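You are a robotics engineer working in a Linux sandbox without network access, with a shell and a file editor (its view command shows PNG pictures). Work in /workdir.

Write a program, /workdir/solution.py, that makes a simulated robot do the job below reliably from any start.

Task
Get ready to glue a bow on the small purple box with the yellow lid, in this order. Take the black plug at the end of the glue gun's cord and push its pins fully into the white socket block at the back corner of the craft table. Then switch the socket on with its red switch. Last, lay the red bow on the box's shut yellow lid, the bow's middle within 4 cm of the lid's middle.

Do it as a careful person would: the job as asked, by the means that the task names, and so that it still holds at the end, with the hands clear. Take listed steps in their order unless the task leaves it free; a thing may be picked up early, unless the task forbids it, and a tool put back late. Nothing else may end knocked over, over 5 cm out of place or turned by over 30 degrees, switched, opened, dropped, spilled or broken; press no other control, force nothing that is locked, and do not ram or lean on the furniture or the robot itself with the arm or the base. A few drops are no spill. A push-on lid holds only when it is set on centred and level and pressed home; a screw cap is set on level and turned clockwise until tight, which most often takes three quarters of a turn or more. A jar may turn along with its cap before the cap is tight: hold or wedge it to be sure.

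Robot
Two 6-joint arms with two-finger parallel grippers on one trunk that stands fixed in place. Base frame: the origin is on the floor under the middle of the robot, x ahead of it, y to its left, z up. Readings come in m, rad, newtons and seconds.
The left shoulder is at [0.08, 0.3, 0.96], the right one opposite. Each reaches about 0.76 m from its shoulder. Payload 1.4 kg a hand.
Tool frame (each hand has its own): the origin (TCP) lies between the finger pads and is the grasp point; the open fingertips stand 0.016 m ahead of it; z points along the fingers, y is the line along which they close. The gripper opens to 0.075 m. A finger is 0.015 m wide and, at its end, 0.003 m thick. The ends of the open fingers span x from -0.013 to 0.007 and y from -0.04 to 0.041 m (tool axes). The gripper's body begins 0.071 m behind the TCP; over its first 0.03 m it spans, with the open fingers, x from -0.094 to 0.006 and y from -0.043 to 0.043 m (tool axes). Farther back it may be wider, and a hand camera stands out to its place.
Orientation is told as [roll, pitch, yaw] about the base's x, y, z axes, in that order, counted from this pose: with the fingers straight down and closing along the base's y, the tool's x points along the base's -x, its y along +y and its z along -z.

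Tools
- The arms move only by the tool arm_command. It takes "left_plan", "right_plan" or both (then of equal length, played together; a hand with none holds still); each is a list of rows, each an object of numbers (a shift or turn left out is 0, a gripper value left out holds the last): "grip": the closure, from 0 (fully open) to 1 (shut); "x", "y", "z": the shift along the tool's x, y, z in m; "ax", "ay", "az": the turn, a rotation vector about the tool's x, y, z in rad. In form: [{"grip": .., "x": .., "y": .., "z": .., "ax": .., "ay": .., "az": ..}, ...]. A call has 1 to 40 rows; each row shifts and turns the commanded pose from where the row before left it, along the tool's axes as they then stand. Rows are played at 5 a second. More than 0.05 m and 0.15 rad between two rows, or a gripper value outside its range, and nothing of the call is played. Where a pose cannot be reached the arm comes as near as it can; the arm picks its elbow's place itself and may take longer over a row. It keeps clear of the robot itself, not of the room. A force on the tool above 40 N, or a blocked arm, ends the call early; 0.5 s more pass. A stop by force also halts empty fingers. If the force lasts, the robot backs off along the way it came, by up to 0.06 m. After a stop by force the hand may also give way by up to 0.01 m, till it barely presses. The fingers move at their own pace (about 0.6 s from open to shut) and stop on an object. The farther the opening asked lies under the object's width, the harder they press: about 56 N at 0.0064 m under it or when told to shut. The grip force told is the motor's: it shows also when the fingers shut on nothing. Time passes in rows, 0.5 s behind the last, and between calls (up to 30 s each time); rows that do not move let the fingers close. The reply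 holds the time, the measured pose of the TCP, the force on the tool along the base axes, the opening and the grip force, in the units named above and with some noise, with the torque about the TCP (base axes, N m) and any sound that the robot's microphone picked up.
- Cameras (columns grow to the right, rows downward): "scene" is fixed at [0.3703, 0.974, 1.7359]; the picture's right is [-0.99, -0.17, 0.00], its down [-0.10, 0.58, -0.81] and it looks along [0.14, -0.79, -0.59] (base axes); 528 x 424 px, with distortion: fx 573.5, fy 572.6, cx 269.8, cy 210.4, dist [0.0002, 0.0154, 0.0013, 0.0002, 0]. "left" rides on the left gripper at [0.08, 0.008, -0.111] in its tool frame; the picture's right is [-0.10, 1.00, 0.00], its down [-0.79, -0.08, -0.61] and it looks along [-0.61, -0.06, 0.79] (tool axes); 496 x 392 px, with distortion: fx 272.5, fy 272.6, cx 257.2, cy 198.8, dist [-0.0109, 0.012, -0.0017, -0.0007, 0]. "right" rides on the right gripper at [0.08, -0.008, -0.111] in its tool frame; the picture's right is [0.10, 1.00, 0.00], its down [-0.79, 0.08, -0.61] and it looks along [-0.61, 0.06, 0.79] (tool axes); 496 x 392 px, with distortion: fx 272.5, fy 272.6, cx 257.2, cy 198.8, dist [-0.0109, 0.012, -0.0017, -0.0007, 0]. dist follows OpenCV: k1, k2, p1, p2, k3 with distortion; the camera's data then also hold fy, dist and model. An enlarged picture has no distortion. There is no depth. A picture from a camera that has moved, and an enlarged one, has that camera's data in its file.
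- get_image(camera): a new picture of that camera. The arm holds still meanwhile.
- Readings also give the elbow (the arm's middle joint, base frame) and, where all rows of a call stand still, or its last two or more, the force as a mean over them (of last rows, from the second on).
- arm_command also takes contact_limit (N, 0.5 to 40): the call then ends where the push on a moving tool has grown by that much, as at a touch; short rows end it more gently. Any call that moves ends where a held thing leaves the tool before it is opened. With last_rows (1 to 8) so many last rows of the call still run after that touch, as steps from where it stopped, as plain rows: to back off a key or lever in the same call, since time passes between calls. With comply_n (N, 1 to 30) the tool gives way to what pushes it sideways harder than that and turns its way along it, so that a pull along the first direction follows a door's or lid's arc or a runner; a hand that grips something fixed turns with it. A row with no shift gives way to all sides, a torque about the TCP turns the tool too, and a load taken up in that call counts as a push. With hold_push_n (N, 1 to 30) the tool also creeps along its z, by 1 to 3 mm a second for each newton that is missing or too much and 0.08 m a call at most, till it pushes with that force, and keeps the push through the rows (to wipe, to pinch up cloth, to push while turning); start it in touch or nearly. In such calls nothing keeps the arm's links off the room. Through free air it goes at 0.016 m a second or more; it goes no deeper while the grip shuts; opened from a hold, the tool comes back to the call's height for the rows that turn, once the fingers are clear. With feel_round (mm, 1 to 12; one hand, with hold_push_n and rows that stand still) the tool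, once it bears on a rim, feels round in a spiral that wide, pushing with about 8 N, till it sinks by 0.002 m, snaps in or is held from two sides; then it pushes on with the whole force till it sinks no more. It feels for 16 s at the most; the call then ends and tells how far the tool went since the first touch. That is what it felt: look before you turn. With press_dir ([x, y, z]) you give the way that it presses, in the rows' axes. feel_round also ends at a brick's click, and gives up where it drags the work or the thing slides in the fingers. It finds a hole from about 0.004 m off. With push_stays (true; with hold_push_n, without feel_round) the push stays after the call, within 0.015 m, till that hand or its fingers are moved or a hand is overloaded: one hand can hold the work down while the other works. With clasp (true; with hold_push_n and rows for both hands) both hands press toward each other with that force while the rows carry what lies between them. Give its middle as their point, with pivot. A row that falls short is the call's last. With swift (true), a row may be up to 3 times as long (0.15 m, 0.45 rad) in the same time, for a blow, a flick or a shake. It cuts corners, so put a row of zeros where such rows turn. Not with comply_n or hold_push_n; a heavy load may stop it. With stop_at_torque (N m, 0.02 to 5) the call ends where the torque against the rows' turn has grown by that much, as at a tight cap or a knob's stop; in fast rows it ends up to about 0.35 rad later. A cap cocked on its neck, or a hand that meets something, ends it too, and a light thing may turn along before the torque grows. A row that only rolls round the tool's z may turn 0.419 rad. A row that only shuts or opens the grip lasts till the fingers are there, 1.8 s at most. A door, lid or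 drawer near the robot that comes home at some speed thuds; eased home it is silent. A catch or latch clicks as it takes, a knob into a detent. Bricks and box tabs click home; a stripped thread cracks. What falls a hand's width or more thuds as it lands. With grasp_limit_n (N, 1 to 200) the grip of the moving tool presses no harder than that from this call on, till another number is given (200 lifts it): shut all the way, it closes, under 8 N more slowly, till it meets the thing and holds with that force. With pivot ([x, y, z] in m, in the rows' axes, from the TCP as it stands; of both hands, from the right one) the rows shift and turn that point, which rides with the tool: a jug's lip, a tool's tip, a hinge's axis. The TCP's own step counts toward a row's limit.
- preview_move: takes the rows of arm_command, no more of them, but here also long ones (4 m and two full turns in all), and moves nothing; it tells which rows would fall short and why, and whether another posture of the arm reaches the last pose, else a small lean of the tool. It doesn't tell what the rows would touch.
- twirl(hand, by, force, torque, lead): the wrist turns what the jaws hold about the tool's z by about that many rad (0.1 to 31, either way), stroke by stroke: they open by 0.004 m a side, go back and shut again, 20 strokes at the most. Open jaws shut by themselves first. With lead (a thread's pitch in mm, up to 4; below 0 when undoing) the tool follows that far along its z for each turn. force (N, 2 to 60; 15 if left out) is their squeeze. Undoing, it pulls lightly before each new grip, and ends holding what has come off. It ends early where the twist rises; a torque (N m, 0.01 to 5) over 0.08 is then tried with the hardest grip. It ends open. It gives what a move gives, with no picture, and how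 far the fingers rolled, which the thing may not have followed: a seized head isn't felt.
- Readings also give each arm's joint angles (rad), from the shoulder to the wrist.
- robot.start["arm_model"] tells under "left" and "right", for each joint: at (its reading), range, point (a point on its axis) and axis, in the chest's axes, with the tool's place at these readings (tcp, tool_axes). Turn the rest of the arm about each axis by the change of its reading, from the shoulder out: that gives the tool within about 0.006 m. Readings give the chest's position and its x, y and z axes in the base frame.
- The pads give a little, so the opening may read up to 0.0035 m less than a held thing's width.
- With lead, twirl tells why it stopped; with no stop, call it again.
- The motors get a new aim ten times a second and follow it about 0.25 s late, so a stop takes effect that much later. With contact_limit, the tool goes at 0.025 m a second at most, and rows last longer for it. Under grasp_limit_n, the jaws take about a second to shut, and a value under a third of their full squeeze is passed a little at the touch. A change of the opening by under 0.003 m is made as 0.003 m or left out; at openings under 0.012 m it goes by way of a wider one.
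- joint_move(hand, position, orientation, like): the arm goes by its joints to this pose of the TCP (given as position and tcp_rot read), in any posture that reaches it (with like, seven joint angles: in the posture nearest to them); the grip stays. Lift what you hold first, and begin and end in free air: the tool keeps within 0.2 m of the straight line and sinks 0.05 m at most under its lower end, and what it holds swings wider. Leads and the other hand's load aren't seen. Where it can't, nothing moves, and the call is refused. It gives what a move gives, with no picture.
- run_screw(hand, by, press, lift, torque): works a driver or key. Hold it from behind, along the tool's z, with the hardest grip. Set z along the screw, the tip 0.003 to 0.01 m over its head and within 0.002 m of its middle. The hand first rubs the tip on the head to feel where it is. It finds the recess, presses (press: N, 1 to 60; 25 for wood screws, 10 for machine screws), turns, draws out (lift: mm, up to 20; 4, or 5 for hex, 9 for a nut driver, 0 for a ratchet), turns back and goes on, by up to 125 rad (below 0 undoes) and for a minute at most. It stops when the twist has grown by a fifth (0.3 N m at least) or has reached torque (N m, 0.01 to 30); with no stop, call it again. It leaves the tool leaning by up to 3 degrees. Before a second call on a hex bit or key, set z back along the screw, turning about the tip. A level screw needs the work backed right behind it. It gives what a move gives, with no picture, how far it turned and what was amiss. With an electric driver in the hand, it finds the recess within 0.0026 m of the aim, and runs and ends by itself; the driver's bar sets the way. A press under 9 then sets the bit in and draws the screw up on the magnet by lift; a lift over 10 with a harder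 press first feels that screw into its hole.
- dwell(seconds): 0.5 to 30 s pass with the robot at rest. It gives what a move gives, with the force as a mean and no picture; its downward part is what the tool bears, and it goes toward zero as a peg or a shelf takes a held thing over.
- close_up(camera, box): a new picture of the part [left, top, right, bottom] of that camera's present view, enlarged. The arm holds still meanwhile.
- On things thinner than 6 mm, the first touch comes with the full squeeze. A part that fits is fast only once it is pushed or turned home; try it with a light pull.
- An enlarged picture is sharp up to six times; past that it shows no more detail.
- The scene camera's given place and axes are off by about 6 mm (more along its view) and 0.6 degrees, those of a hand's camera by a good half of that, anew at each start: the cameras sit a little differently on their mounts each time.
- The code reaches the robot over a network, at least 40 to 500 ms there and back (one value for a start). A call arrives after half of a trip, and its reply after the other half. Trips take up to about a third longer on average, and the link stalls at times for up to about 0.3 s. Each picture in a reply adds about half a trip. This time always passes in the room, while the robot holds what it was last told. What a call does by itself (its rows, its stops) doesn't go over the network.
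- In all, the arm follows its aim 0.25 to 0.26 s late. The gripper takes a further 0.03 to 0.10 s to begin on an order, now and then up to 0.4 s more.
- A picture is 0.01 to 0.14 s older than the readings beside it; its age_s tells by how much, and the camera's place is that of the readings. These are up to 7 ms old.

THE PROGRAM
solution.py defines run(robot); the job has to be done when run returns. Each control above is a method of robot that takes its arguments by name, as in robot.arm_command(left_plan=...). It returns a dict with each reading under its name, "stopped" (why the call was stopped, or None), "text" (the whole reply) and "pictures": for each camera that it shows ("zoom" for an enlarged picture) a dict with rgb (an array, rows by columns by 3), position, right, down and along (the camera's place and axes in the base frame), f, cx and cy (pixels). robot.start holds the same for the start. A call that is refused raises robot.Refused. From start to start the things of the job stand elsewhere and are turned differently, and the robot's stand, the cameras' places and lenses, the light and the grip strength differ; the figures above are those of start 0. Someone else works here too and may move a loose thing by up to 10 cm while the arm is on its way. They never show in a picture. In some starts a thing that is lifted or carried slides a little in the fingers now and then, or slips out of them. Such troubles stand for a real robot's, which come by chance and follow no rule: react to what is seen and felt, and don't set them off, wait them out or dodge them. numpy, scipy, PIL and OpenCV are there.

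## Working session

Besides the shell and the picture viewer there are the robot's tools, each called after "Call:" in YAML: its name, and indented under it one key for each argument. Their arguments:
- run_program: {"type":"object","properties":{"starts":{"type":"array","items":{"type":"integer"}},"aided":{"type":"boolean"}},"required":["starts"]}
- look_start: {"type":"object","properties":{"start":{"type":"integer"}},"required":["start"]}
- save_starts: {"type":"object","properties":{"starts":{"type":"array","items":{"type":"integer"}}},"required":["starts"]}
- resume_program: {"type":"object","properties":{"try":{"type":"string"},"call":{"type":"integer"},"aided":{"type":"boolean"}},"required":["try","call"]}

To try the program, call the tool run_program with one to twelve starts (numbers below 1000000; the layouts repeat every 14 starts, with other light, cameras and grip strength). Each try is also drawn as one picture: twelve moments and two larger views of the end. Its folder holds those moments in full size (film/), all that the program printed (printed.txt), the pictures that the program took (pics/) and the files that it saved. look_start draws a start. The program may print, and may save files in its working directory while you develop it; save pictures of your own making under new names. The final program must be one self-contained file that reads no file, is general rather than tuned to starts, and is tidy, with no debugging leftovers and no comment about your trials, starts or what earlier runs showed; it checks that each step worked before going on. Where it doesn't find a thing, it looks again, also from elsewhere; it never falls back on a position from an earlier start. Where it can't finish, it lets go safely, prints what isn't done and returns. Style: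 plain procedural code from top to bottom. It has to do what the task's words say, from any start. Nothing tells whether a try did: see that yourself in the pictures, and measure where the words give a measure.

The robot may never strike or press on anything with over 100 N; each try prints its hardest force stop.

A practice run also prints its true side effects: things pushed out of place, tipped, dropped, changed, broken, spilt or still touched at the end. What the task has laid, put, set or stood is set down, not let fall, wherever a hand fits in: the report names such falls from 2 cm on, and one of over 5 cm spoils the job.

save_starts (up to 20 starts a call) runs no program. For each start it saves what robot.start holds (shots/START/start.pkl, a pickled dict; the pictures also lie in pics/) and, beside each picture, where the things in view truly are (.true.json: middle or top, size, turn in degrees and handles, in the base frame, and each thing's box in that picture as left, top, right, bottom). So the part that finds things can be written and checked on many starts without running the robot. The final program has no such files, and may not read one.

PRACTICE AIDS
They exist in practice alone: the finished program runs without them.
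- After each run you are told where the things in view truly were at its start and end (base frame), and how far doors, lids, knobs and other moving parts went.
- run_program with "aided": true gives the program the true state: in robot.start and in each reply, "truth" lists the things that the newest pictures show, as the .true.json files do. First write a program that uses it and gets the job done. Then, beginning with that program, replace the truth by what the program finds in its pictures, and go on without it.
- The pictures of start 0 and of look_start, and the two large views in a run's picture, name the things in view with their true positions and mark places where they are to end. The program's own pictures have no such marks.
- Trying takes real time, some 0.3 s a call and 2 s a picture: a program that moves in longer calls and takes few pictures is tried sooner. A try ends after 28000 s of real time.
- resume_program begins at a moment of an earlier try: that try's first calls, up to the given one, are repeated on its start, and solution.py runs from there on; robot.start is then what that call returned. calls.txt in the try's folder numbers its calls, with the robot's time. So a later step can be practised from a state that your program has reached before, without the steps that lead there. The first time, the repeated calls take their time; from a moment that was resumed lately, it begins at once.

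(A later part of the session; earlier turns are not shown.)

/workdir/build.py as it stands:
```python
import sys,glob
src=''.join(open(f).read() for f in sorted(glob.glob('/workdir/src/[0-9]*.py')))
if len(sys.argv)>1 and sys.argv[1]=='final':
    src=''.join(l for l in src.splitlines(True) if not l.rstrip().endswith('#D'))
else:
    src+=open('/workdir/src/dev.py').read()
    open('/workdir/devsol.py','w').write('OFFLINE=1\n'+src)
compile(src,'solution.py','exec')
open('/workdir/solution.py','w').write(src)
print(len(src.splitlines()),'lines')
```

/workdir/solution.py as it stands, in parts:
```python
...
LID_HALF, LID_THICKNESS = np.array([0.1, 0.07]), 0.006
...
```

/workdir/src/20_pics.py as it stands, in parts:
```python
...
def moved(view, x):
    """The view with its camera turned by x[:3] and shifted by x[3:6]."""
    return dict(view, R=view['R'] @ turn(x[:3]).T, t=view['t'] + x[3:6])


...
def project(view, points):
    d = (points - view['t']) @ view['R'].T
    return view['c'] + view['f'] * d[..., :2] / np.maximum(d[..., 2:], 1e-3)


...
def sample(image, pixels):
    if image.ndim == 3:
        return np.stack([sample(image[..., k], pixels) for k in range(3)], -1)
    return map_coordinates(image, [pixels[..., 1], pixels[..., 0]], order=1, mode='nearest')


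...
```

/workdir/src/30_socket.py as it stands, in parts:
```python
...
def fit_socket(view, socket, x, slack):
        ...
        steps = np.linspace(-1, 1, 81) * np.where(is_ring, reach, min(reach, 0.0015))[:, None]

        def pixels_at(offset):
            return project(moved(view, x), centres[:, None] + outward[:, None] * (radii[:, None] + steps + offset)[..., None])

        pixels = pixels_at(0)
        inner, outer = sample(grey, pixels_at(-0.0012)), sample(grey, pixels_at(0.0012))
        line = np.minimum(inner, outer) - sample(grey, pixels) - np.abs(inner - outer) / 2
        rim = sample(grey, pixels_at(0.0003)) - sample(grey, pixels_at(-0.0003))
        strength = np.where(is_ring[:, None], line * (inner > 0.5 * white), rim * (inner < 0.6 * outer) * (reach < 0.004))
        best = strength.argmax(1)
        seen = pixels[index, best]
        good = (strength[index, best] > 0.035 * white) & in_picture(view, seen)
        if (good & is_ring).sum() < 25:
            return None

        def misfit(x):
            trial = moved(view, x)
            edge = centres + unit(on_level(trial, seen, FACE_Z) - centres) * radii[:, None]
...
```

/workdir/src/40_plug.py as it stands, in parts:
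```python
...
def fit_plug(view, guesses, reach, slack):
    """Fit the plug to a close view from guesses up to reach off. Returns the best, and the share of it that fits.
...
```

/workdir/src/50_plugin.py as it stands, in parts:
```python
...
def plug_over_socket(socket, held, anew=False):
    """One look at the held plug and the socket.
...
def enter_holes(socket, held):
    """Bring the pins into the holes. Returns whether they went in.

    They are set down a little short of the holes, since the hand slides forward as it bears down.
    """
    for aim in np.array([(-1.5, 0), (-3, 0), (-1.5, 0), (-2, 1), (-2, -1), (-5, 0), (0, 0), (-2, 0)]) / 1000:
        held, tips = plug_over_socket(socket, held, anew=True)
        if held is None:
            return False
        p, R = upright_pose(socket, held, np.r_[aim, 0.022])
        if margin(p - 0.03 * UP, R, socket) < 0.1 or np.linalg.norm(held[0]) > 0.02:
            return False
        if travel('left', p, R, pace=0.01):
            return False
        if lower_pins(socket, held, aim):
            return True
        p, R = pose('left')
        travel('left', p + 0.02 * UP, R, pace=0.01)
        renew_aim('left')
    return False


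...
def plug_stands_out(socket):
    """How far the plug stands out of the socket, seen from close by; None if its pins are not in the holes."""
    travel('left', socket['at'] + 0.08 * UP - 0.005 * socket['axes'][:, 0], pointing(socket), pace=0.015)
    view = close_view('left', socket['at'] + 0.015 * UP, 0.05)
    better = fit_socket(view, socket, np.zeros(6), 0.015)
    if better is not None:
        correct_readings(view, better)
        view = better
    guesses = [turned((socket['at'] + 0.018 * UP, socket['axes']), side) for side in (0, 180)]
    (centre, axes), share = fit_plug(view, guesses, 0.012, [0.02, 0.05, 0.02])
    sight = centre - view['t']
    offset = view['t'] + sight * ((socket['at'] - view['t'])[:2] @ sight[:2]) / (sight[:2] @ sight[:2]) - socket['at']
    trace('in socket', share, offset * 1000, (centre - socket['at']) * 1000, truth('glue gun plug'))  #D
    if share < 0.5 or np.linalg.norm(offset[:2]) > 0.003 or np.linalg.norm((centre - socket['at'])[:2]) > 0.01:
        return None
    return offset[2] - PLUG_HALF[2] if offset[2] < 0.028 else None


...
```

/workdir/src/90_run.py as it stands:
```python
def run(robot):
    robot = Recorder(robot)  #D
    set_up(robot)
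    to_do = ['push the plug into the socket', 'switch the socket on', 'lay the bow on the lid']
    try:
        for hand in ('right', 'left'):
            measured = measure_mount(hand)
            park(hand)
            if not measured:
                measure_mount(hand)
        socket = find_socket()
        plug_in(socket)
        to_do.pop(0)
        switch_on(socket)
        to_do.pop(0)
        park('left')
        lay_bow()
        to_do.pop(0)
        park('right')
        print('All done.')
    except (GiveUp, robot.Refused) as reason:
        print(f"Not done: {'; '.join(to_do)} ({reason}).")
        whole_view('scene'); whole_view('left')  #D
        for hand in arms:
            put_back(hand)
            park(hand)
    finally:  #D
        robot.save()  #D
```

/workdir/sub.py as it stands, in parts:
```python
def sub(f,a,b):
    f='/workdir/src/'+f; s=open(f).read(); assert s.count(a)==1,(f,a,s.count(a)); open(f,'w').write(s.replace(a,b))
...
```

```bash
cd /workdir; cat summ.py; ls runs | tail -40; cat mkfault.sh
```

```text
import sys,glob,re
for f in sorted(glob.glob(f'runs/{sys.argv[1]}_*/trace.txt')):
    L=open(f).read().split('\n'); c=lambda k: sum(1 for l in L if re.match(r'#\d+ +'+k,l))
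    held=[float(l.split()[2]) for l in L if re.match(r'#\d+ held',l)]
    ch=[' '.join(l.split()[2:4]) for l in L if re.match(r'#\d+ choice',l)]
    laid=[l.split(None,2)[2] for l in L if re.match(r'#\d+ laid',l)]
    print(f[14:-10],'see',c('see_plug'),ch,'gr',c('grasp'),'tips',c('tips'),'held',min(held,default=0),'pr',c('pressed'),'ins',c('in socket'),'rock',c('rocker'),'bg',c('bow grasp'),'be',c('bow error'),'lid',c('lid'),'stops',' '.join(l.split()[0]+l.split()[2][0]+('B' if 'blocked' in l else 'F' if 'force' in l else 'SLIP' if 'left the tool' in l else l[-60:]) for l in L if re.match(r'#\d+ stop',l)),laid[-1:],' '.join(l.split()[0]+l.split("'")[1].replace('heard: ','') for l in L if 'text:' in l))
019_start57
020_start0
021_start71
021_start74
021_start76
021_start77
021_start78
021_start79
021_start81
021_start82
022_start84
022_start86
022_start89
022_start91
022_start93
022_start96
023_start85
023_start87
023_start88
023_start90
023_start92
023_start94
024_start100
024_start101
024_start102
024_start103
024_start104
024_start105
024_start106
024_start107
024_start108
024_start109
025_start110
025_start111
025_start112
025_start113
025_start118
025_start119
025_start122
025_start125
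#!/bin/bash
python3 build.py && echo "FAULT_LIST = '$*'.split()" >> solution.py && cat faults.py >> solution.py
```

```bash
cd /workdir && for r in 014 015 016 018 019 021 024; do echo == $r; python3 summ.py $r 2>/dev/null | cut -c1-260; done; grep -l "left the tool" runs/*/trace.txt; cat faults.py
```

```text
== 014
== 015
10 see 9 ['-21.158 36'] gr 3 tips 32 held 0.07 pr 2 ins 1 rock 0 bg 0 be 0 lid 0 stops #98lB #99lB [] 
2 see 4 ['-118.111 36'] gr 6 tips 10 held 0.71 pr 1 ins 1 rock 2 bg 1 be 3 lid 4 stops #61lB ['[-7.0 4.2 7.0] True'] #61snap #77click
3 see 2 ['60.272 39'] gr 6 tips 11 held 0.67 pr 2 ins 1 rock 2 bg 2 be 4 lid 5 stops #60lB #61lF ['[1.5 -5.1 7.0] True'] #61snap #78click
4 see 2 ['-15.162 45'] gr 8 tips 14 held 0.64 pr 1 ins 1 rock 2 bg 4 be 20 lid 7 stops #69lB ['[9.7 -13.6 7.0] True'] #69snap #85click
5 see 2 ['-109.434 36'] gr 5 tips 11 held 0.71 pr 1 ins 1 rock 5 bg 1 be 3 lid 4 stops #58lF ['[-8.6 1.5 7.0] True'] #58snap #118click
7 see 3 ['64.935 48'] gr 3 tips 13 held 0.81 pr 1 ins 1 rock 2 bg 2 be 4 lid 5 stops #58lB ['[5.2 -9.9 7.0] True'] #58snap #73click
== 016
28 see 3 ['-13.078 39'] gr 4 tips 15 held 0.5 pr 1 ins 1 rock 3 bg 1 be 3 lid 4 stops #65lB ['[-9.3 3.8 7.0] True'] #65snap #98click
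29 see 3 ['-6.819 42'] gr 5 tips 12 held 0.66 pr 1 ins 1 rock 2 bg 1 be 4 lid 4 stops #60lB ['[13.4 -3.2 7.0] True'] #60snap #75click
32 see 4 ['-14.362 45'] gr 5 tips 12 held 0.71 pr 2 ins 3 rock 2 bg 2 be 3 lid 5 stops #63lB #64lB #85lB #102lB ['[-8.3 4.3 7.0] True'] #102snap #113click
33 see 3 ['-108.549 36'] gr 5 tips 9 held 0.69 pr 2 ins 1 rock 2 bg 1 be 3 lid 4 stops #55lB #56lB ['[-7.0 -0.5 7.0] True'] #56snap #70click
34 see 2 ['-31.388 36'] gr 7 tips 11 held 0.69 pr 1 ins 1 rock 2 bg 1 be 3 lid 4 stops #62lB ['[-5.8 -4.6 7.0] True'] #62snap #76click
35 see 4 ['65.667 48'] gr 5 tips 17 held 0.85 pr 1 ins 1 rock 2 bg 1 be 3 lid 4 stops #74lB ['[1.2 0.5 7.0] True'] #74snap #90click
36 see 4 ['-47.929 42'] gr 5 tips 11 held 0.69 pr 2 ins 1 rock 2 bg 2 be 5 lid 5 stops #62lB #63lB ['[-0.9 -8.3 7.0] True'] #63snap #79click
37 see 3 ['-34.311 36'] gr 5 tips 10 held 0.75 pr 1 ins 1 rock 2 bg 1 be 3 lid 4 stops #59lB ['[-12.0 -0.7 7.0] True'] #59snap #73click
38 see 8 ['-21.249 36', '-27.222 36'] gr 6 tips 221 held 0.28 pr 2 ins 1 rock 2 bg 5 be 0 lid 6 stops #512lB #513lF #552rB #554rB #568rB #570rB #575rB #585rB #602rB #607rB #609rB #619rB #621rB #624rB #626rB ['None False'] #513snap #527click #547the right forea
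39 see 2 ['-49.950 36'] gr 7 tips 10 held 0.68 pr 1 ins 1 rock 3 bg 2 be 5 lid 5 stops #59lF ['[-2.2 -1.1 7.0] True'] #59snap #90click
40 see 5 ['-74.777 36'] gr 5 tips 13 held 0.56 pr 1 ins 1 rock 2 bg 1 be 3 lid 4 stops #67lB ['[3.9 -2.0 7.0] True'] #67snap #84click
41 see 5 ['65.163 36'] gr 6 tips 9 held 0.72 pr 1 ins 1 rock 2 bg 1 be 3 lid 4 stops #59lB #89rF #119rB ['[-2.1 5.2 7.0] True'] #59snap #73click #89the right forearm leant on something, up to 9 N #119the right forearm leant on something, up to 18 N #121the rig
== 018
56 see 4 ['-13.318 42', '-13.439 42'] gr 5 tips 11 held 0.71 pr 1 ins 1 rock 2 bg 1 be 3 lid 4 stops #67lB ['[-13.4 -2.0 7.0] True'] #67snap #82click
57 see 3 ['-7.060 45'] gr 5 tips 16 held 0.61 pr 2 ins 4 rock 2 bg 2 be 6 lid 5 stops #70lB #71lB #92lB #111lB #131lB #166rF ['[11.2 -14.5 7.0] True'] #131snap #144click
58 see 3 ['-118.557 36'] gr 3 tips 11 held 0.72 pr 2 ins 1 rock 2 bg 1 be 4 lid 4 stops #56lB #57lF ['[-1.4 -0.2 7.0] True'] #57snap #72click
59 see 5 ['60.198 39'] gr 6 tips 8 held 0.72 pr 2 ins 1 rock 2 bg 1 be 4 lid 4 stops #59lB #60lB ['[-7.7 1.1 7.0] True'] #60snap #75click
61 see 2 ['-107.840 36'] gr 3 tips 11 held 0.75 pr 1 ins 1 rock 2 bg 1 be 4 lid 4 stops #54lB ['[-6.4 -12.7 7.0] True'] #54snap #68click
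63 see 4 [] gr 0 tips 0 held 0 pr 0 ins 0 rock 0 bg 0 be 0 lid 0 stops  [] 
66 see 2 ['-20.387 36'] gr 3 tips 15 held 0.64 pr 1 ins 1 rock 2 bg 1 be 4 lid 6 stops #62lB #124rB #153rB ['[4.5 3.6 7.0] True'] #62snap #76click #84the right forearm leant on something, up to 10 N #88the right forearm leant on something, up to 10 N #124the r
69 see 2 ['64.896 36'] gr 3 tips 13 held 0.73 pr 1 ins 1 rock 2 bg 1 be 3 lid 4 stops #58lB #111rB ['[-2.7 -3.4 7.0] True'] #58snap #71click #79the right forearm leant on something, up to 19 N #83the right forearm leant on something, up to 18 N #111the right f
== 019
57 see 0 [] gr 0 tips 0 held 0 pr 0 ins 0 rock 0 bg 0 be 0 lid 0 stops  [] 
== 021
71 see 4 ['0 42'] gr 6 tips 12 held 0.71 pr 2 ins 1 rock 2 bg 1 be 4 lid 6 stops #64lB #65lB ['[-13.0 -1.2 7.0] True'] #65snap #80click
74 see 9 ['180 42'] gr 3 tips 10 held 0.7 pr 1 ins 1 rock 2 bg 1 be 5 lid 4 stops #58lF ['[7.0 -13.2 7.0] True'] #58snap #73click
76 see 2 ['0 36'] gr 3 tips 9 held 0.7 pr 2 ins 1 rock 2 bg 1 be 3 lid 4 stops #49lB #50lB ['[-2.0 0.4 7.0] True'] #50snap #63click
77 see 2 ['180 45'] gr 7 tips 11 held 0.73 pr 2 ins 1 rock 2 bg 1 be 4 lid 4 stops #62lB #63lB ['[1.7 -6.4 7.0] True'] #63snap #79click
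78 see 5 ['0 42'] gr 6 tips 10 held 0.69 pr 1 ins 1 rock 2 bg 1 be 4 lid 4 stops #58lB ['[0.3 -1.9 7.0] True'] #58snap #72click
79 see 2 ['180 36'] gr 5 tips 10 held 0.73 pr 2 ins 1 rock 2 bg 1 be 3 lid 4 stops #56lB #57lB ['[-6.8 3.1 7.0] True'] #57snap #71click
81 see 6 ['180 36'] gr 6 tips 10 held 0.75 pr 1 ins 1 rock 2 bg 1 be 3 lid 4 stops #66lB ['[-3.6 -0.2 7.0] True'] #66snap #80click
82 see 2 ['0 36'] gr 5 tips 14 held 0.65 pr 1 ins 1 rock 2 bg 1 be 4 lid 4 stops #64lB ['[-0.9 1.2 7.0] True'] #64snap #78click
== 024
100 see 3 ['180 36'] gr 7 tips 12 held 0.75 pr 1 ins 1 rock 2 bg 1 be 3 lid 4 stops #66lF ['[-4.3 3.2 7.0] True'] #66snap #80click
101 see 8 ['0 36'] gr 7 tips 11 held 0.7 pr 1 ins 1 rock 2 bg 1 be 3 lid 4 stops #73lB ['[2.2 -7.1 7.0] True'] #73snap #88click
102 see 2 ['180 42'] gr 3 tips 10 held 0.76 pr 1 ins 1 rock 2 bg 1 be 4 lid 4 stops #53lB ['[-0.2 -9.3 7.0] True'] #53snap #67click
103 see 2 ['0 36'] gr 5 tips 10 held 0.64 pr 1 ins 1 rock 2 bg 1 be 3 lid 4 stops #57lB ['[-7.7 0.9 7.0] True'] #57snap #70click
104 see 2 ['0 36'] gr 5 tips 11 held 0.72 pr 1 ins 1 rock 2 bg 1 be 3 lid 4 stops #60lB ['[-1.3 -1.2 7.0] True'] #60snap #74click
105 see 14 ['180 48', '0 -30', '180 48', '180 48', '180 48'] gr 19 tips 14 held 0.57 pr 2 ins 1 rock 2 bg 2 be 4 lid 5 stops #32lSLIP #202lB #203lB ['[-2.2 -0.8 7.0] True'] #203snap #217click
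106 see 2 ['0 42'] gr 6 tips 12 held 0.68 pr 1 ins 1 rock 2 bg 1 be 5 lid 4 stops #63lB ['[10.4 -15.9 7.0] True'] #63snap #76click
107 see 2 ['180 36'] gr 6 tips 12 held 0.71 pr 1 ins 1 rock 2 bg 1 be 3 lid 4 stops #64lB ['[-9.2 0.8 7.0] True'] #64snap #79click
108 see 2 ['0 36'] gr 3 tips 10 held 0.67 pr 1 ins 1 rock 2 bg 1 be 4 lid 6 stops #54lB #76rF #119rB ['[4.0 -4.1 7.0] True'] #54snap #68click #76the right forearm leant on something, up to 15 N #80the right forearm leant on something, up to 5 N #119the right f
109 see 2 ['180 36'] gr 7 tips 17 held 0.81 pr 1 ins 1 rock 2 bg 1 be 4 lid 4 stops #76lB #118rF ['[2.2 -6.9 7.0] True'] #76snap #90click
runs/017_start50/trace.txt
runs/023_start90/trace.txt
runs/024_start105/trace.txt

FAULTS = set(FAULT_LIST)
_direct, _enter, _setbow, _carry = direct_grasp, enter_holes, set_bow_down, carry_plug

def direct_grasp(plug, socket, least):
    if 'pass' in FAULTS:
        FAULTS.discard('pass'); trace('FAULT pass'); FAULTS.add('pass2'); FAULTS_YAW.append(heading(plug[1][:, 0])); return None
    if 'pass2' in FAULTS and least > 0.06 and abs((heading(plug[1][:, 0]) - FAULTS_YAW[0] + 180) % 360 - 180) < 30:
        return None
    return _direct(plug, socket, least)
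FAULTS_YAW = []

def enter_holes(socket, held):
    if 'back' in FAULTS:
        FAULTS.discard('back'); trace('FAULT back'); return False
    if 'dropsock' in FAULTS:
        FAULTS.discard('dropsock'); trace('FAULT dropsock'); grip('left', 0.06); grip('left', 0)
    return _enter(socket, held)

def carry_plug(socket, lean):
    if 'droplift' in FAULTS:
        FAULTS.discard('droplift'); trace('FAULT droplift'); rise('left', CARRYING_Z['left']); grip('left', 0.06); grip('left', 0)
    return _carry(socket, lean)

def set_bow_down(lid, lean):
    if 'dropbow' in FAULTS:
        FAULTS.discard('dropbow'); trace('FAULT dropbow'); rise('right', 0.9); grip('right', 0.05); grip('right', 0)
    return _setbow(lid, lean)
```

```bash
cd /workdir && for s in 85 90 94 88 92 87; do echo == $s; grep -nE "see_plug|FAULT|fault|text:|choice" runs/023_start$s/trace.txt | cut -c1-230 | head -24; done; ls runs/023_start85 runs/023_start85/pics | head -80
```

```text
== 85
3:#15 see_plug 4 0.950 [0.460 0.137 0.864] -94.679 2.826 [0.454, 0.136, 0.841] -95.0 3 [0.819, 0.864]
4:#19 see_plug 4 0.920 [0.452 0.134 0.853] -96.505 2.121 [0.454, 0.136, 0.841] -95.0 3 [0.819, 0.864]
5:#19 choice 0 42 None
12:#32 FAULT droplift
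13:#41 see_plug 4 0.550 [0.487 0.110 0.835] -82.453 -0.985 [0.477, 0.118, 0.84] -87.0 43 [0.806, 0.873]
14:#41 see_plug 12 0.550 [0.487 0.110 0.835] -82.453 -0.985 [0.477, 0.118, 0.84] -87.0 43 [0.806, 0.873]
15:#42 see_plug 4 0.380 [0.175 0.310 0.865] -88.065 4.716 [0.477, 0.118, 0.84] -87.0 43 [0.806, 0.873]
16:#42 see_plug 12 0.380 [0.175 0.310 0.865] -88.065 4.716 [0.477, 0.118, 0.84] -87.0 43 [0.806, 0.873]
17:#43 see_plug 4 0.370 [0.690 0.306 0.867] -276.440 6.640 [0.477, 0.118, 0.84] -87.0 43 [0.806, 0.873]
18:#43 see_plug 12 0.370 [0.690 0.306 0.867] -276.440 6.640 [0.477, 0.118, 0.84] -87.0 43 [0.806, 0.873]
19:#44 see_plug 4 0.220 [0.475 0.245 0.825] -272.232 3.474 [0.477, 0.118, 0.84] -87.0 43 [0.806, 0.873]
20:#44 see_plug 12 0.540 [0.504 0.294 0.782] -182.064 42.761 [0.477, 0.118, 0.84] -87.0 43 [0.806, 0.873]
21:#49 see_plug 1 0.190 [0.485 0.106 0.834] -101.171 1.907 [0.477, 0.118, 0.84] -87.0 43 [0.806, 0.873]
22:#49 see_plug 6 0.600 [0.478 0.117 0.847] -73.602 47.871 [0.477, 0.118, 0.84] -87.0 43 [0.806, 0.873]
23:#54 see_plug 4 0.260 [0.483 0.104 0.834] -323.120 -3.328 [0.477, 0.118, 0.84] -87.0 43 [0.806, 0.873]
24:#54 see_plug 12 0.480 [0.497 0.086 0.823] -24.798 42.959 [0.477, 0.118, 0.84] -87.0 43 [0.806, 0.873]
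25:#56 see_plug 4 0.140 [0.828 0.350 0.810] -282.484 -3.311 [0.477, 0.118, 0.84] -87.0 43 [0.806, 0.873]
26:#56 see_plug 12 0.240 [0.862 0.347 0.783] -260.617 46.764 [0.477, 0.118, 0.84] -87.0 43 [0.806, 0.873]
27:#61 see_plug 4 0.330 [0.479 0.116 0.844] -259.285 6.987 [0.477, 0.118, 0.84] -87.0 43 [0.806, 0.873]
28:#61 see_plug 12 0.330 [0.479 0.116 0.844] -259.285 6.987 [0.477, 0.118, 0.84] -87.0 43 [0.806, 0.873]
29:#66 see_plug 2 0.320 [0.498 0.108 0.838] -83.010 43.855 [0.477, 0.118, 0.84] -87.0 43 [0.806, 0.873]
30:#67 see_plug 4 0.240 [0.450 -0.164 0.865] -340.535 1.464 [0.477, 0.118, 0.84] -87.0 43 [0.806, 0.873]
31:#67 see_plug 11 0.310 [0.462 -0.174 0.844] -141.405 -40.911 [0.477, 0.118, 0.84] -87.0 43 [0.806, 0.873]
32:#72 see_plug 2 0.210 [0.479 0.106 0.843] -125.622 -2.729 [0.477, 0.118, 0.84] -87.0 43 [0.806, 0.873]
== 90
3:#15 see_plug 4 0.260 [0.150 0.260 0.831] -0.054 0.469 [0.431, 0.054, 0.841] -124.0 0 [0.82, 0.863] (old)
4:#15 see_plug 12 0.260 [0.150 0.260 0.831] -0.054 0.469 [0.431, 0.054, 0.841] -124.0 0 [0.82, 0.863] (old)
5:#16 see_plug 4 0.350 [0.495 0.216 0.719] -133.085 -2.411 [0.431, 0.054, 0.841] -124.0 0 [0.82, 0.863] (old)
6:#16 see_plug 12 0.350 [0.495 0.216 0.719] -133.085 -2.411 [0.431, 0.054, 0.841] -124.0 0 [0.82, 0.863] (old)
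7:#21 see_plug 4 0.910 [0.437 0.060 0.854] -301.214 0.199 [0.431, 0.054, 0.841] -124.0 0 [0.82, 0.863]
8:#24 see_plug 4 0.920 [0.435 0.055 0.854] -120.982 -1.118 [0.431, 0.054, 0.841] -124.0 0 [0.82, 0.863]
9:#24 choice 0 36 None
19:#44 FAULT droplift
21:#54 see_plug 4 0.110 [0.652 0.017 0.850] -160.512 -1.746 [0.433, 0.047, 0.841] -124.0 0 [0.82, 0.863]
22:#54 see_plug 12 0.320 [0.641 0.007 0.845] -18.498 -42.458 [0.433, 0.047, 0.841] -124.0 0 [0.82, 0.863]
23:#55 see_plug 2 0.440 [0.638 -0.180 0.772] -10.670 1.484 [0.433, 0.047, 0.841] -124.0 0 [0.82, 0.863]
24:#55 see_plug 8 0.440 [0.638 -0.180 0.772] -10.670 1.484 [0.433, 0.047, 0.841] -124.0 0 [0.82, 0.863]
25:#56 see_plug 4 0.270 [0.153 0.190 0.749] -359.938 0.564 [0.433, 0.047, 0.841] -124.0 0 [0.82, 0.863]
26:#56 see_plug 12 0.270 [0.153 0.190 0.749] -359.938 0.564 [0.433, 0.047, 0.841] -124.0 0 [0.82, 0.863]
27:#57 see_plug 4 0.340 [0.490 0.246 0.836] -141.494 -4.646 [0.433, 0.047, 0.841] -124.0 0 [0.82, 0.863]
28:#57 see_plug 12 0.600 [0.501 0.224 0.790] -51.932 -45.145 [0.433, 0.047, 0.841] -124.0 0 [0.82, 0.863]
29:#62 see_plug 4 0.920 [0.439 0.053 0.854] -121.145 -0.500 [0.433, 0.047, 0.841] -124.0 0 [0.82, 0.863]
30:#65 see_plug 4 0.920 [0.436 0.049 0.855] -121.158 -0.542 [0.433, 0.047, 0.841] -124.0 0 [0.82, 0.863]
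31:#65 choice 0 36 None
38:#82 FAULT dropsock
41:#89 see_plug 4 0.180 [0.682 -0.047 0.770] -292.405 -0.747 [0.583, 0.371, 0.82] -89.0 61 [0.793, 0.848]
42:#89 see_plug 6 0.180 [0.682 -0.047 0.770] -292.405 -0.747 [0.583, 0.371, 0.82] -89.0 61 [0.793, 0.848]
43:#90 see_plug 4 0.400 [0.550 -0.026 0.940] -99.967 0.059 [0.583, 0.371, 0.82] -89.0 61 [0.793, 0.848]
44:#90 see_plug 12 0.400 [0.550 -0.026 0.940] -99.967 0.059 [0.583, 0.371, 0.82] -89.0 61 [0.793, 0.848]
== 94
3:#19 see_plug 4 0.980 [0.518 0.081 0.861] -108.473 -0.991 [0.523, 0.078, 0.841] -108.0 0 [0.82, 0.863]
4:#23 see_plug 4 0.920 [0.520 0.082 0.856] -110.318 -3.372 [0.523, 0.078, 0.841] -108.0 0 [0.82, 0.863]
5:#23 choice 0 36 None
10:#33 FAULT droplift
11:#42 see_plug 4 0.960 [0.518 0.068 0.860] -111.490 -0.586 [0.522, 0.064, 0.841] -112.0 0 [0.82, 0.863]
12:#46 see_plug 4 0.920 [0.519 0.068 0.858] -113.697 -2.258 [0.522, 0.064, 0.841] -112.0 0 [0.82, 0.863]
13:#46 choice 0 36 None
19:#61 FAULT dropsock
22:#68 see_plug 4 0.350 [0.572 0.495 0.834] -211.819 -1.311 [0.584, 0.427, 0.82] -77.0 70 [0.796, 0.844]
23:#68 see_plug 12 0.440 [0.585 0.466 0.784] -110.768 -31.375 [0.584, 0.427, 0.82] -77.0 70 [0.796, 0.844]
24:#69 see_plug 4 0.210 [0.614 0.720 0.700] -27.755 0.727 [0.584, 0.427, 0.82] -77.0 70 [0.796, 0.844]
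25:#69 see_plug 12 0.430 [0.485 0.795 0.691] -293.391 41.877 [0.584, 0.427, 0.82] -77.0 70 [0.796, 0.844]
26:#74 see_plug 4 0.360 [0.417 0.269 0.869] -272.594 2.236 [0.584, 0.427, 0.82] -77.0 70 [0.796, 0.844]
27:#74 see_plug 11 0.360 [0.417 0.269 0.869] -272.594 2.236 [0.584, 0.427, 0.82] -77.0 70 [0.796, 0.844]
28:#81 see_plug 4 0.320 [0.552 0.273 0.769] -192.332 -0.002 [0.584, 0.427, 0.82] -77.0 70 [0.796, 0.844]
29:#81 see_plug 12 0.340 [0.515 0.279 0.800] -101.708 -42.591 [0.584, 0.427, 0.82] -77.0 70 [0.796, 0.844]
30:#94 see_plug 4 0.010 [0.783 0.113 0.871] -290.020 -0.003 [0.584, 0.427, 0.82] -77.0 70 [0.796, 0.844]
31:#94 see_plug 12 0.180 [0.554 0.164 0.862] -154.938 -40.717 [0.584, 0.427, 0.82] -77.0 70 [0.796, 0.844]
32:#96 see_plug 4 0.350 [0.573 0.436 0.833] -39.460 -0.949 [0.584, 0.427, 0.82] -77.0 70 [0.796, 0.844]
33:#96 see_plug 12 0.500 [0.574 0.437 0.829] -115.561 -37.279 [0.584, 0.427, 0.82] -77.0 70 [0.796, 0.844]
34:#97 see_plug 4 0.200 [0.141 0.375 0.837] -98.795 6.829 [0.584, 0.427, 0.82] -77.0 70 [0.796, 0.844]
35:#97 see_plug 12 0.200 [0.141 0.375 0.837] -98.795 6.829 [0.584, 0.427, 0.82] -77.0 70 [0.796, 0.844]
36:#98 see_plug 4 0.340 [0.597 0.493 0.742] -84.615 8.003 [0.584, 0.427, 0.82] -77.0 70 [0.796, 0.844]
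37:#98 see_plug 12 0.530 [0.574 0.438 0.827] -115.501 -37.424 [0.584, 0.427, 0.82] -77.0 70 [0.796, 0.844]
== 88
3:#15 see_plug 4 0.960 [0.470 0.133 0.858] -285.715 1.345 [0.479, 0.118, 0.841] 74.0 0 [0.82, 0.863]
4:#19 see_plug 4 0.910 [0.484 0.110 0.852] -284.969 1.917 [0.479, 0.118, 0.841] 74.0 0 [0.82, 0.863]
5:#19 choice 180 45 None
14:#37 FAULT droplift
15:#47 see_plug 4 0.250 [0.722 0.240 0.754] -0.836 -1.239 [0.467, 0.111, 0.841] 75.0 0 [0.82, 0.863]
16:#47 see_plug 12 0.250 [0.730 0.218 0.712] -11.313 41.325 [0.467, 0.111, 0.841] 75.0 0 [0.82, 0.863]
17:#48 see_plug 4 0.290 [0.512 0.286 0.827] -284.113 0.119 [0.467, 0.111, 0.841] 75.0 0 [0.82, 0.863]
18:#48 see_plug 12 0.300 [0.490 0.233 0.706] -85.715 45.514 [0.467, 0.111, 0.841] 75.0 0 [0.82, 0.863]
19:#53 see_plug 4 0.930 [0.471 0.104 0.854] -284.328 0.886 [0.467, 0.111, 0.841] 75.0 0 [0.82, 0.863]
20:#56 see_plug 4 0.930 [0.472 0.102 0.851] -284.823 2.762 [0.467, 0.111, 0.841] 75.0 0 [0.82, 0.863]
21:#56 choice 180 45 None
26:#69 FAULT dropsock
29:#77 see_plug 4 0.230 [0.704 0.341 0.824] -99.087 -1.159 [0.666, 0.371, 0.823] 101.0 6 [0.8, 0.847]
30:#77 see_plug 12 0.260 [0.720 0.238 0.746] -10.587 40.126 [0.666, 0.371, 0.823] 101.0 6 [0.8, 0.847]
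31:#78 see_plug 4 0.250 [0.509 0.300 0.853] -281.807 3.555 [0.666, 0.371, 0.823] 101.0 6 [0.8, 0.847]
32:#78 see_plug 12 0.320 [0.487 0.233 0.703] -77.181 50.245 [0.666, 0.371, 0.823] 101.0 6 [0.8, 0.847]
33:#85 see_plug 4 0.890 [0.667 0.365 0.828] -258.449 5.122 [0.666, 0.371, 0.823] 101.0 6 [0.8, 0.847]
34:#88 see_plug 4 0.910 [0.673 0.370 0.831] -259.027 5.554 [0.666, 0.371, 0.823] 101.0 6 [0.8, 0.847]
35:#88 choice 180 45 None
79:#127    text: ['heard: snap']
85:#140    text: ['heard: click']
== 92
3:#15 see_plug 4 0.750 [0.427 0.132 0.853] -133.325 1.598 [0.424, 0.13, 0.841] -133.0 1 [0.82, 0.863]
4:#15 see_plug 12 0.750 [0.427 0.132 0.853] -133.325 1.598 [0.424, 0.13, 0.841] -133.0 1 [0.82, 0.863]
5:#19 see_plug 4 0.920 [0.425 0.127 0.855] -136.678 -0.704 [0.424, 0.13, 0.841] -133.0 1 [0.82, 0.863]
6:#19 choice 0 42 None
15:#37 FAULT droplift
16:#46 see_plug 4 0.930 [0.426 0.100 0.852] -133.469 10.233 [0.421, 0.098, 0.841] -134.0 11 [0.816, 0.866]
17:#49 see_plug 4 0.920 [0.424 0.093 0.854] -137.121 9.180 [0.421, 0.098, 0.841] -134.0 11 [0.816, 0.866]
18:#49 choice 0 42 None
26:#68 FAULT dropsock
29:#76 see_plug 4 0.550 [0.364 0.287 0.865] -174.546 -0.462 [0.675, 0.322, 0.823] -85.0 5 [0.8, 0.847]
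30:#76 see_plug 12 0.550 [0.364 0.287 0.865] -174.546 -0.462 [0.675, 0.322, 0.823] -85.0 5 [0.8, 0.847]
31:#77 see_plug 4 0.460 [0.602 0.331 0.742] -184.619 11.014 [0.675, 0.322, 0.823] -85.0 5 [0.8, 0.847]
32:#77 see_plug 12 0.440 [0.620 0.320 0.692] -281.555 64.021 [0.675, 0.322, 0.823] -85.0 5 [0.8, 0.847]
33:#78 see_plug 4 0.040 [0.718 0.265 0.791] -309.832 -0.001 [0.675, 0.322, 0.823] -85.0 5 [0.8, 0.847]
34:#78 see_plug 12 0.350 [0.823 0.292 0.707] -23.460 39.949 [0.675, 0.322, 0.823] -85.0 5 [0.8, 0.847]
35:#79 see_plug 4 0.020 [0.660 0.278 0.905] -135.350 -0.160 [0.675, 0.322, 0.823] -85.0 5 [0.8, 0.847]
36:#79 see_plug 12 0.350 [0.803 0.298 0.743] -29.619 42.977 [0.675, 0.322, 0.823] -85.0 5 [0.8, 0.847]
37:#85 see_plug 4 0.410 [0.726 0.298 0.823] -280.240 -0.915 [0.675, 0.322, 0.823] -85.0 5 [0.8, 0.847]
38:#85 see_plug 12 0.520 [0.747 0.299 0.810] -96.969 -31.837 [0.675, 0.322, 0.823] -85.0 5 [0.8, 0.847]
39:#86 see_plug 4 0.910 [0.685 0.291 0.840] -268.971 6.097 [0.675, 0.322, 0.823] -85.0 5 [0.8, 0.847]
40:#89 see_plug 4 0.800 [0.675 0.314 0.834] -88.794 -5.081 [0.675, 0.322, 0.823] -85.0 5 [0.8, 0.847]
41:#89 see_plug 12 0.800 [0.675 0.314 0.834] -88.794 -5.081 [0.675, 0.322, 0.823] -85.0 5 [0.8, 0.847]
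42:#89 choice 0 42 None
83:#126    text: ['heard: snap']
== 87
3:#15 see_plug 4 0.310 [0.565 0.109 0.805] -351.993 -4.174 [0.435, 0.149, 0.841] -28.0 0 [0.82, 0.863]
4:#15 see_plug 12 0.450 [0.616 -0.024 0.753] -51.724 41.489 [0.435, 0.149, 0.841] -28.0 0 [0.82, 0.863]
5:#16 see_plug 4 0.180 [0.687 0.060 0.811] -290.604 4.492 [0.435, 0.149, 0.841] -28.0 0 [0.82, 0.863]
6:#16 see_plug 12 0.390 [0.866 -0.156 0.756] -84.696 43.659 [0.435, 0.149, 0.841] -28.0 0 [0.82, 0.863]
7:#17 see_plug 4 0.000 [0.101 0.130 0.767] -140.000 -0.000 [0.435, 0.149, 0.841] -28.0 0 [0.82, 0.863]
8:#17 see_plug 12 0.360 [0.216 0.213 0.800] -286.065 -48.476 [0.435, 0.149, 0.841] -28.0 0 [0.82, 0.863]
9:#18 see_plug 4 0.260 [0.880 0.234 0.696] -275.718 -1.951 [0.435, 0.149, 0.841] -28.0 0 [0.82, 0.863]
10:#18 see_plug 12 0.240 [0.892 0.236 0.687] -271.870 41.530 [0.435, 0.149, 0.841] -28.0 0 [0.82, 0.863]
11:#19 see_plug 4 0.190 [0.834 0.263 0.740] -273.928 4.146 [0.435, 0.149, 0.841] -28.0 0 [0.82, 0.863]
12:#19 see_plug 12 0.450 [0.659 0.294 0.912] -6.215 -40.079 [0.435, 0.149, 0.841] -28.0 0 [0.82, 0.863]
13:#24 see_plug 4 0.930 [0.431 0.164 0.857] -29.889 -1.575 [0.435, 0.149, 0.841] -28.0 0 [0.82, 0.863]
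14:#27 see_plug 4 0.950 [0.426 0.162 0.853] -30.114 -1.076 [0.435, 0.149, 0.841] -28.0 0 [0.82, 0.863]
15:#27 choice 0 36 None
22:#41 FAULT droplift
23:#50 see_plug 4 0.310 [0.436 0.210 0.895] -319.255 0.079 [0.465, 0.151, 0.836] -45.0 45 [0.807, 0.865]
24:#50 see_plug 12 0.920 [0.466 0.183 0.865] -44.501 44.627 [0.465, 0.151, 0.836] -45.0 45 [0.807, 0.865]
25:#54 see_plug 4 0.420 [0.467 0.166 0.837] -135.575 2.621 [0.465, 0.151, 0.836] -45.0 45 [0.807, 0.865]
26:#54 see_plug 12 0.950 [0.458 0.166 0.845] -226.508 -43.287 [0.465, 0.151, 0.836] -45.0 45 [0.807, 0.865]
27:#54 choice 180 36 None
32:#66 FAULT dropsock
35:#73 see_plug 4 0.390 [0.571 0.027 0.942] -296.473 3.696 [0.626, 0.37, 0.818] -15.0 44 [0.788, 0.848]
36:#73 see_plug 12 0.390 [0.571 0.027 0.942] -296.473 3.696 [0.626, 0.37, 0.818] -15.0 44 [0.788, 0.848]
37:#74 see_plug 4 0.380 [0.633 0.398 0.836] -341.994 8.039 [0.626, 0.37, 0.818] -15.0 44 [0.788, 0.848]
38:#74 see_plug 12 0.930 [0.627 0.399 0.844] -13.916 43.436 [0.626, 0.37, 0.818] -15.0 44 [0.788, 0.848]
runs/023_start85:
calls.txt
film
film.png
pics
printed.txt
probes.pkl
solution.py
trace.txt

runs/023_start85/pics:
000_left.json
000_left.png
000_right.json
000_right.png
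000_scene.json
000_scene.png
011_scene.json
011_scene.png
012_zoom.json
012_zoom.png
016_zoom.json
016_zoom.png
017_scene.json
017_scene.png
018_zoom.json
018_zoom.png
023_zoom.json
023_zoom.png
028_zoom.json
028_zoom.png
030_zoom.json
030_zoom.png
032_zoom.json
032_zoom.png
035_zoom.json
035_zoom.png
037_zoom.json
037_zoom.png
048_scene.json
048_scene.png
049_zoom.json
049_zoom.png
050_zoom.json
050_zoom.png
052_zoom.json
052_zoom.png
054_zoom.json
054_zoom.png
060_left.json
060_left.png
061_zoom.json
061_zoom.png
062_zoom.json
062_zoom.png
066_left.json
066_left.png
067_zoom.json
067_zoom.png
068_zoom.json
068_zoom.png
070_zoom.json
070_zoom.png
075_left.json
075_left.png
076_zoom.json
076_zoom.png
081_left.json
081_left.png
082_zoom.json
082_zoom.png
083_zoom.json
083_zoom.png
088_left.json
088_left.png
089_zoom.json
089_zoom.png
090_scene.json
090_scene.png
091_zoom.json
```

```bash
cd /workdir && python3 build.py final && python3 - <<'E'
import ast,re
src=open('solution.py').read()
tree=ast.parse(src)
names=[]
for n in tree.body:
    if isinstance(n,(ast.FunctionDef,ast.ClassDef)): names.append(n.name)
    elif isinstance(n,ast.Assign):
        for t in n.targets:
            names+= [e.id for e in ast.walk(t) if isinstance(e,ast.Name)]
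    elif isinstance(n,(ast.Import,ast.ImportFrom)):
        names+=[a.asname or a.name for a in n.names]
loads=[e.id for e in ast.walk(tree) if isinstance(e,ast.Name) and isinstance(e.ctx,ast.Load)]
print('unused',[n for n in names if n not in loads])
for f in ast.walk(tree):
    if isinstance(f,ast.FunctionDef):
        st={e.id for e in ast.walk(f) if isinstance(e,ast.Name) and isinstance(e.ctx,ast.Store)}|{a.arg for a in f.args.args}
        ld={e.id for e in ast.walk(f) if isinstance(e,ast.Name) and isinstance(e.ctx,ast.Load)}
        if st-ld-{'_'}: print(f.name,'unused locals',st-ld-{'_'})
import builtins
allst={e.id for e in ast.walk(tree) if isinstance(e,ast.Name) and isinstance(e.ctx,ast.Store)}|{a.arg for f in ast.walk(tree) if isinstance(f,(ast.FunctionDef,ast.Lambda)) for a in f.args.args+[x for x in (f.args.kwarg,) if x]}|set(names)|{f.name for f in ast.walk(tree) if isinstance(f,ast.FunctionDef)}|{h.name for h in ast.walk(tree) if isinstance(h,ast.ExceptHandler)}
print('undefined',{n for n in loads if n not in allst and not hasattr(builtins,n)})
for i,l in enumerate(src.splitlines(),1):
    if len(l)>120 or 'trace' in l or 'truth' in l or '#D' in l: print(i,len(l),l)
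E
python3 -m pyflakes solution.py 2>&1 | head -3
```

```text
1337 lines
unused ['run']
enter_holes unused locals {'tips'}
plug_stands_out unused locals {'axes'}
undefined set()
437 124         offsets = offset + (np.mgrid[(slice(-count, count + 1),) * 3].reshape(3, -1).T * [step, step, 2 * step]) @ view['R']
562 126             return project(moved(view, x), centres[:, None] + outward[:, None] * (radii[:, None] + steps + offset)[..., None])
568 122         strength = np.where(is_ring[:, None], line * (inner > 0.5 * white), rim * (inner < 0.6 * outer) * (reach < 0.004))
700 121     """Draw the outline onto the edges near it. Returns the plug, the share of the body's outline that fits, and a merit.
1129 126     points = lid['at'] + ((outward + along * np.tile(np.linspace(-0.85, 0.85, 20), 4)[:, None]) * np.r_[LID_HALF, 0]) @ axes.T
1214 121     """Tool axes for laying the bow on the lid, not pointing at its knob, and the lean that comes nearest to this one."""
python3.13: No module named pyflakes
```

```bash
cd /workdir && cat sub.py && cat > /tmp/t1.py <<'E'
from sub import sub
sub('20_pics.py', """        offsets = offset + (np.mgrid[(slice(-count, count + 1),) * 3].reshape(3, -1).T * [step, step, 2 * step]) @ view['R']
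""", """        grid = np.mgrid[(slice(-count, count + 1),) * 3].reshape(3, -1).T
        offsets = offset + (grid * [step, step, 2 * step]) @ view['R']
""")
sub('30_socket.py', """            return project(moved(view, x), centres[:, None] + outward[:, None] * (radii[:, None] + steps + offset)[..., None])
""", """            distances = radii[:, None] + steps + offset
            return project(moved(view, x), centres[:, None] + outward[:, None] * distances[..., None])
""")
sub('30_socket.py', """        rim = sample(grey, pixels_at(0.0003)) - sample(grey, pixels_at(-0.0003))
        strength = np.where(is_ring[:, None], line * (inner > 0.5 * white), rim * (inner < 0.6 * outer) * (reach < 0.004))
""", """        rim = (sample(grey, pixels_at(0.0003)) - sample(grey, pixels_at(-0.0003))) * (reach < 0.004)
        strength = np.where(is_ring[:, None], line * (inner > 0.5 * white), rim * (inner < 0.6 * outer))
""")
sub('40_plug.py', '''Returns the plug, the share of the body's outline that fits, and a merit.''', '''Returns the plug, the share of its body that fits, and a merit.''')
sub('70_bow.py', """    points = lid['at'] + ((outward + along * np.tile(np.linspace(-0.85, 0.85, 20), 4)[:, None]) * np.r_[LID_HALF, 0]) @ axes.T
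""", """    square = outward + along * np.tile(np.linspace(-0.85, 0.85, 20), 4)[:, None]
    points = lid['at'] + (square * np.r_[LID_HALF, 0]) @ axes.T
""")
sub('70_bow.py', '''"""Tool axes for laying the bow on the lid, not pointing at its knob, and the lean that comes nearest to this one."""''',
 '''"""Tool axes for laying the bow on the lid, clear of its knob, and their lean, as near this one as can be."""''')
sub('50_plugin.py', "        held, tips = plug_over_socket(socket, held, anew=True)", "        held, _ = plug_over_socket(socket, held, anew=True)")
sub('50_plugin.py', "    (centre, axes), share = fit_plug(view, guesses, 0.012, [0.02, 0.05, 0.02])", "    (centre, _), share = fit_plug(view, guesses, 0.012, [0.02, 0.05, 0.02])")
sub('90_run.py', "except (GiveUp, robot.Refused) as reason:", "except (GiveUp, robot.Refused, ValueError) as reason:")
E
PYTHONPATH=.:$PYTHONPATH python3 /tmp/t1.py && python3 build.py final && awk 'length>120' solution.py; tail -32 solution.py
```

```text
def sub(f,a,b):
    f='/workdir/src/'+f; s=open(f).read(); assert s.count(a)==1,(f,a,s.count(a)); open(f,'w').write(s.replace(a,b))
def between(f,a,b,new):
    f='/workdir/src/'+f; s=open(f).read(); i=s.index(a); j=len(s) if b is None else s.index(b,i+1); open(f,'w').write(s[:i]+new+s[j:])
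1340 lines
                let_go('right')
            else:
                put_back('right')
    raise GiveUp('the bow got away too often')


def run(robot):
    set_up(robot)
    to_do = ['push the plug into the socket', 'switch the socket on', 'lay the bow on the lid']
    try:
        for hand in ('right', 'left'):
            measured = measure_mount(hand)
            park(hand)
            if not measured:
                measure_mount(hand)
        socket = find_socket()
        plug_in(socket)
        to_do.pop(0)
        switch_on(socket)
        to_do.pop(0)
        park('left')
        lay_bow()
        to_do.pop(0)
        park('right')
        print('All done.')
    except (GiveUp, robot.Refused, ValueError) as reason:
        print(f"Not done: {'; '.join(to_do)} ({reason}).")
        for hand in arms:
            put_back(hand)
            park(hand)
```

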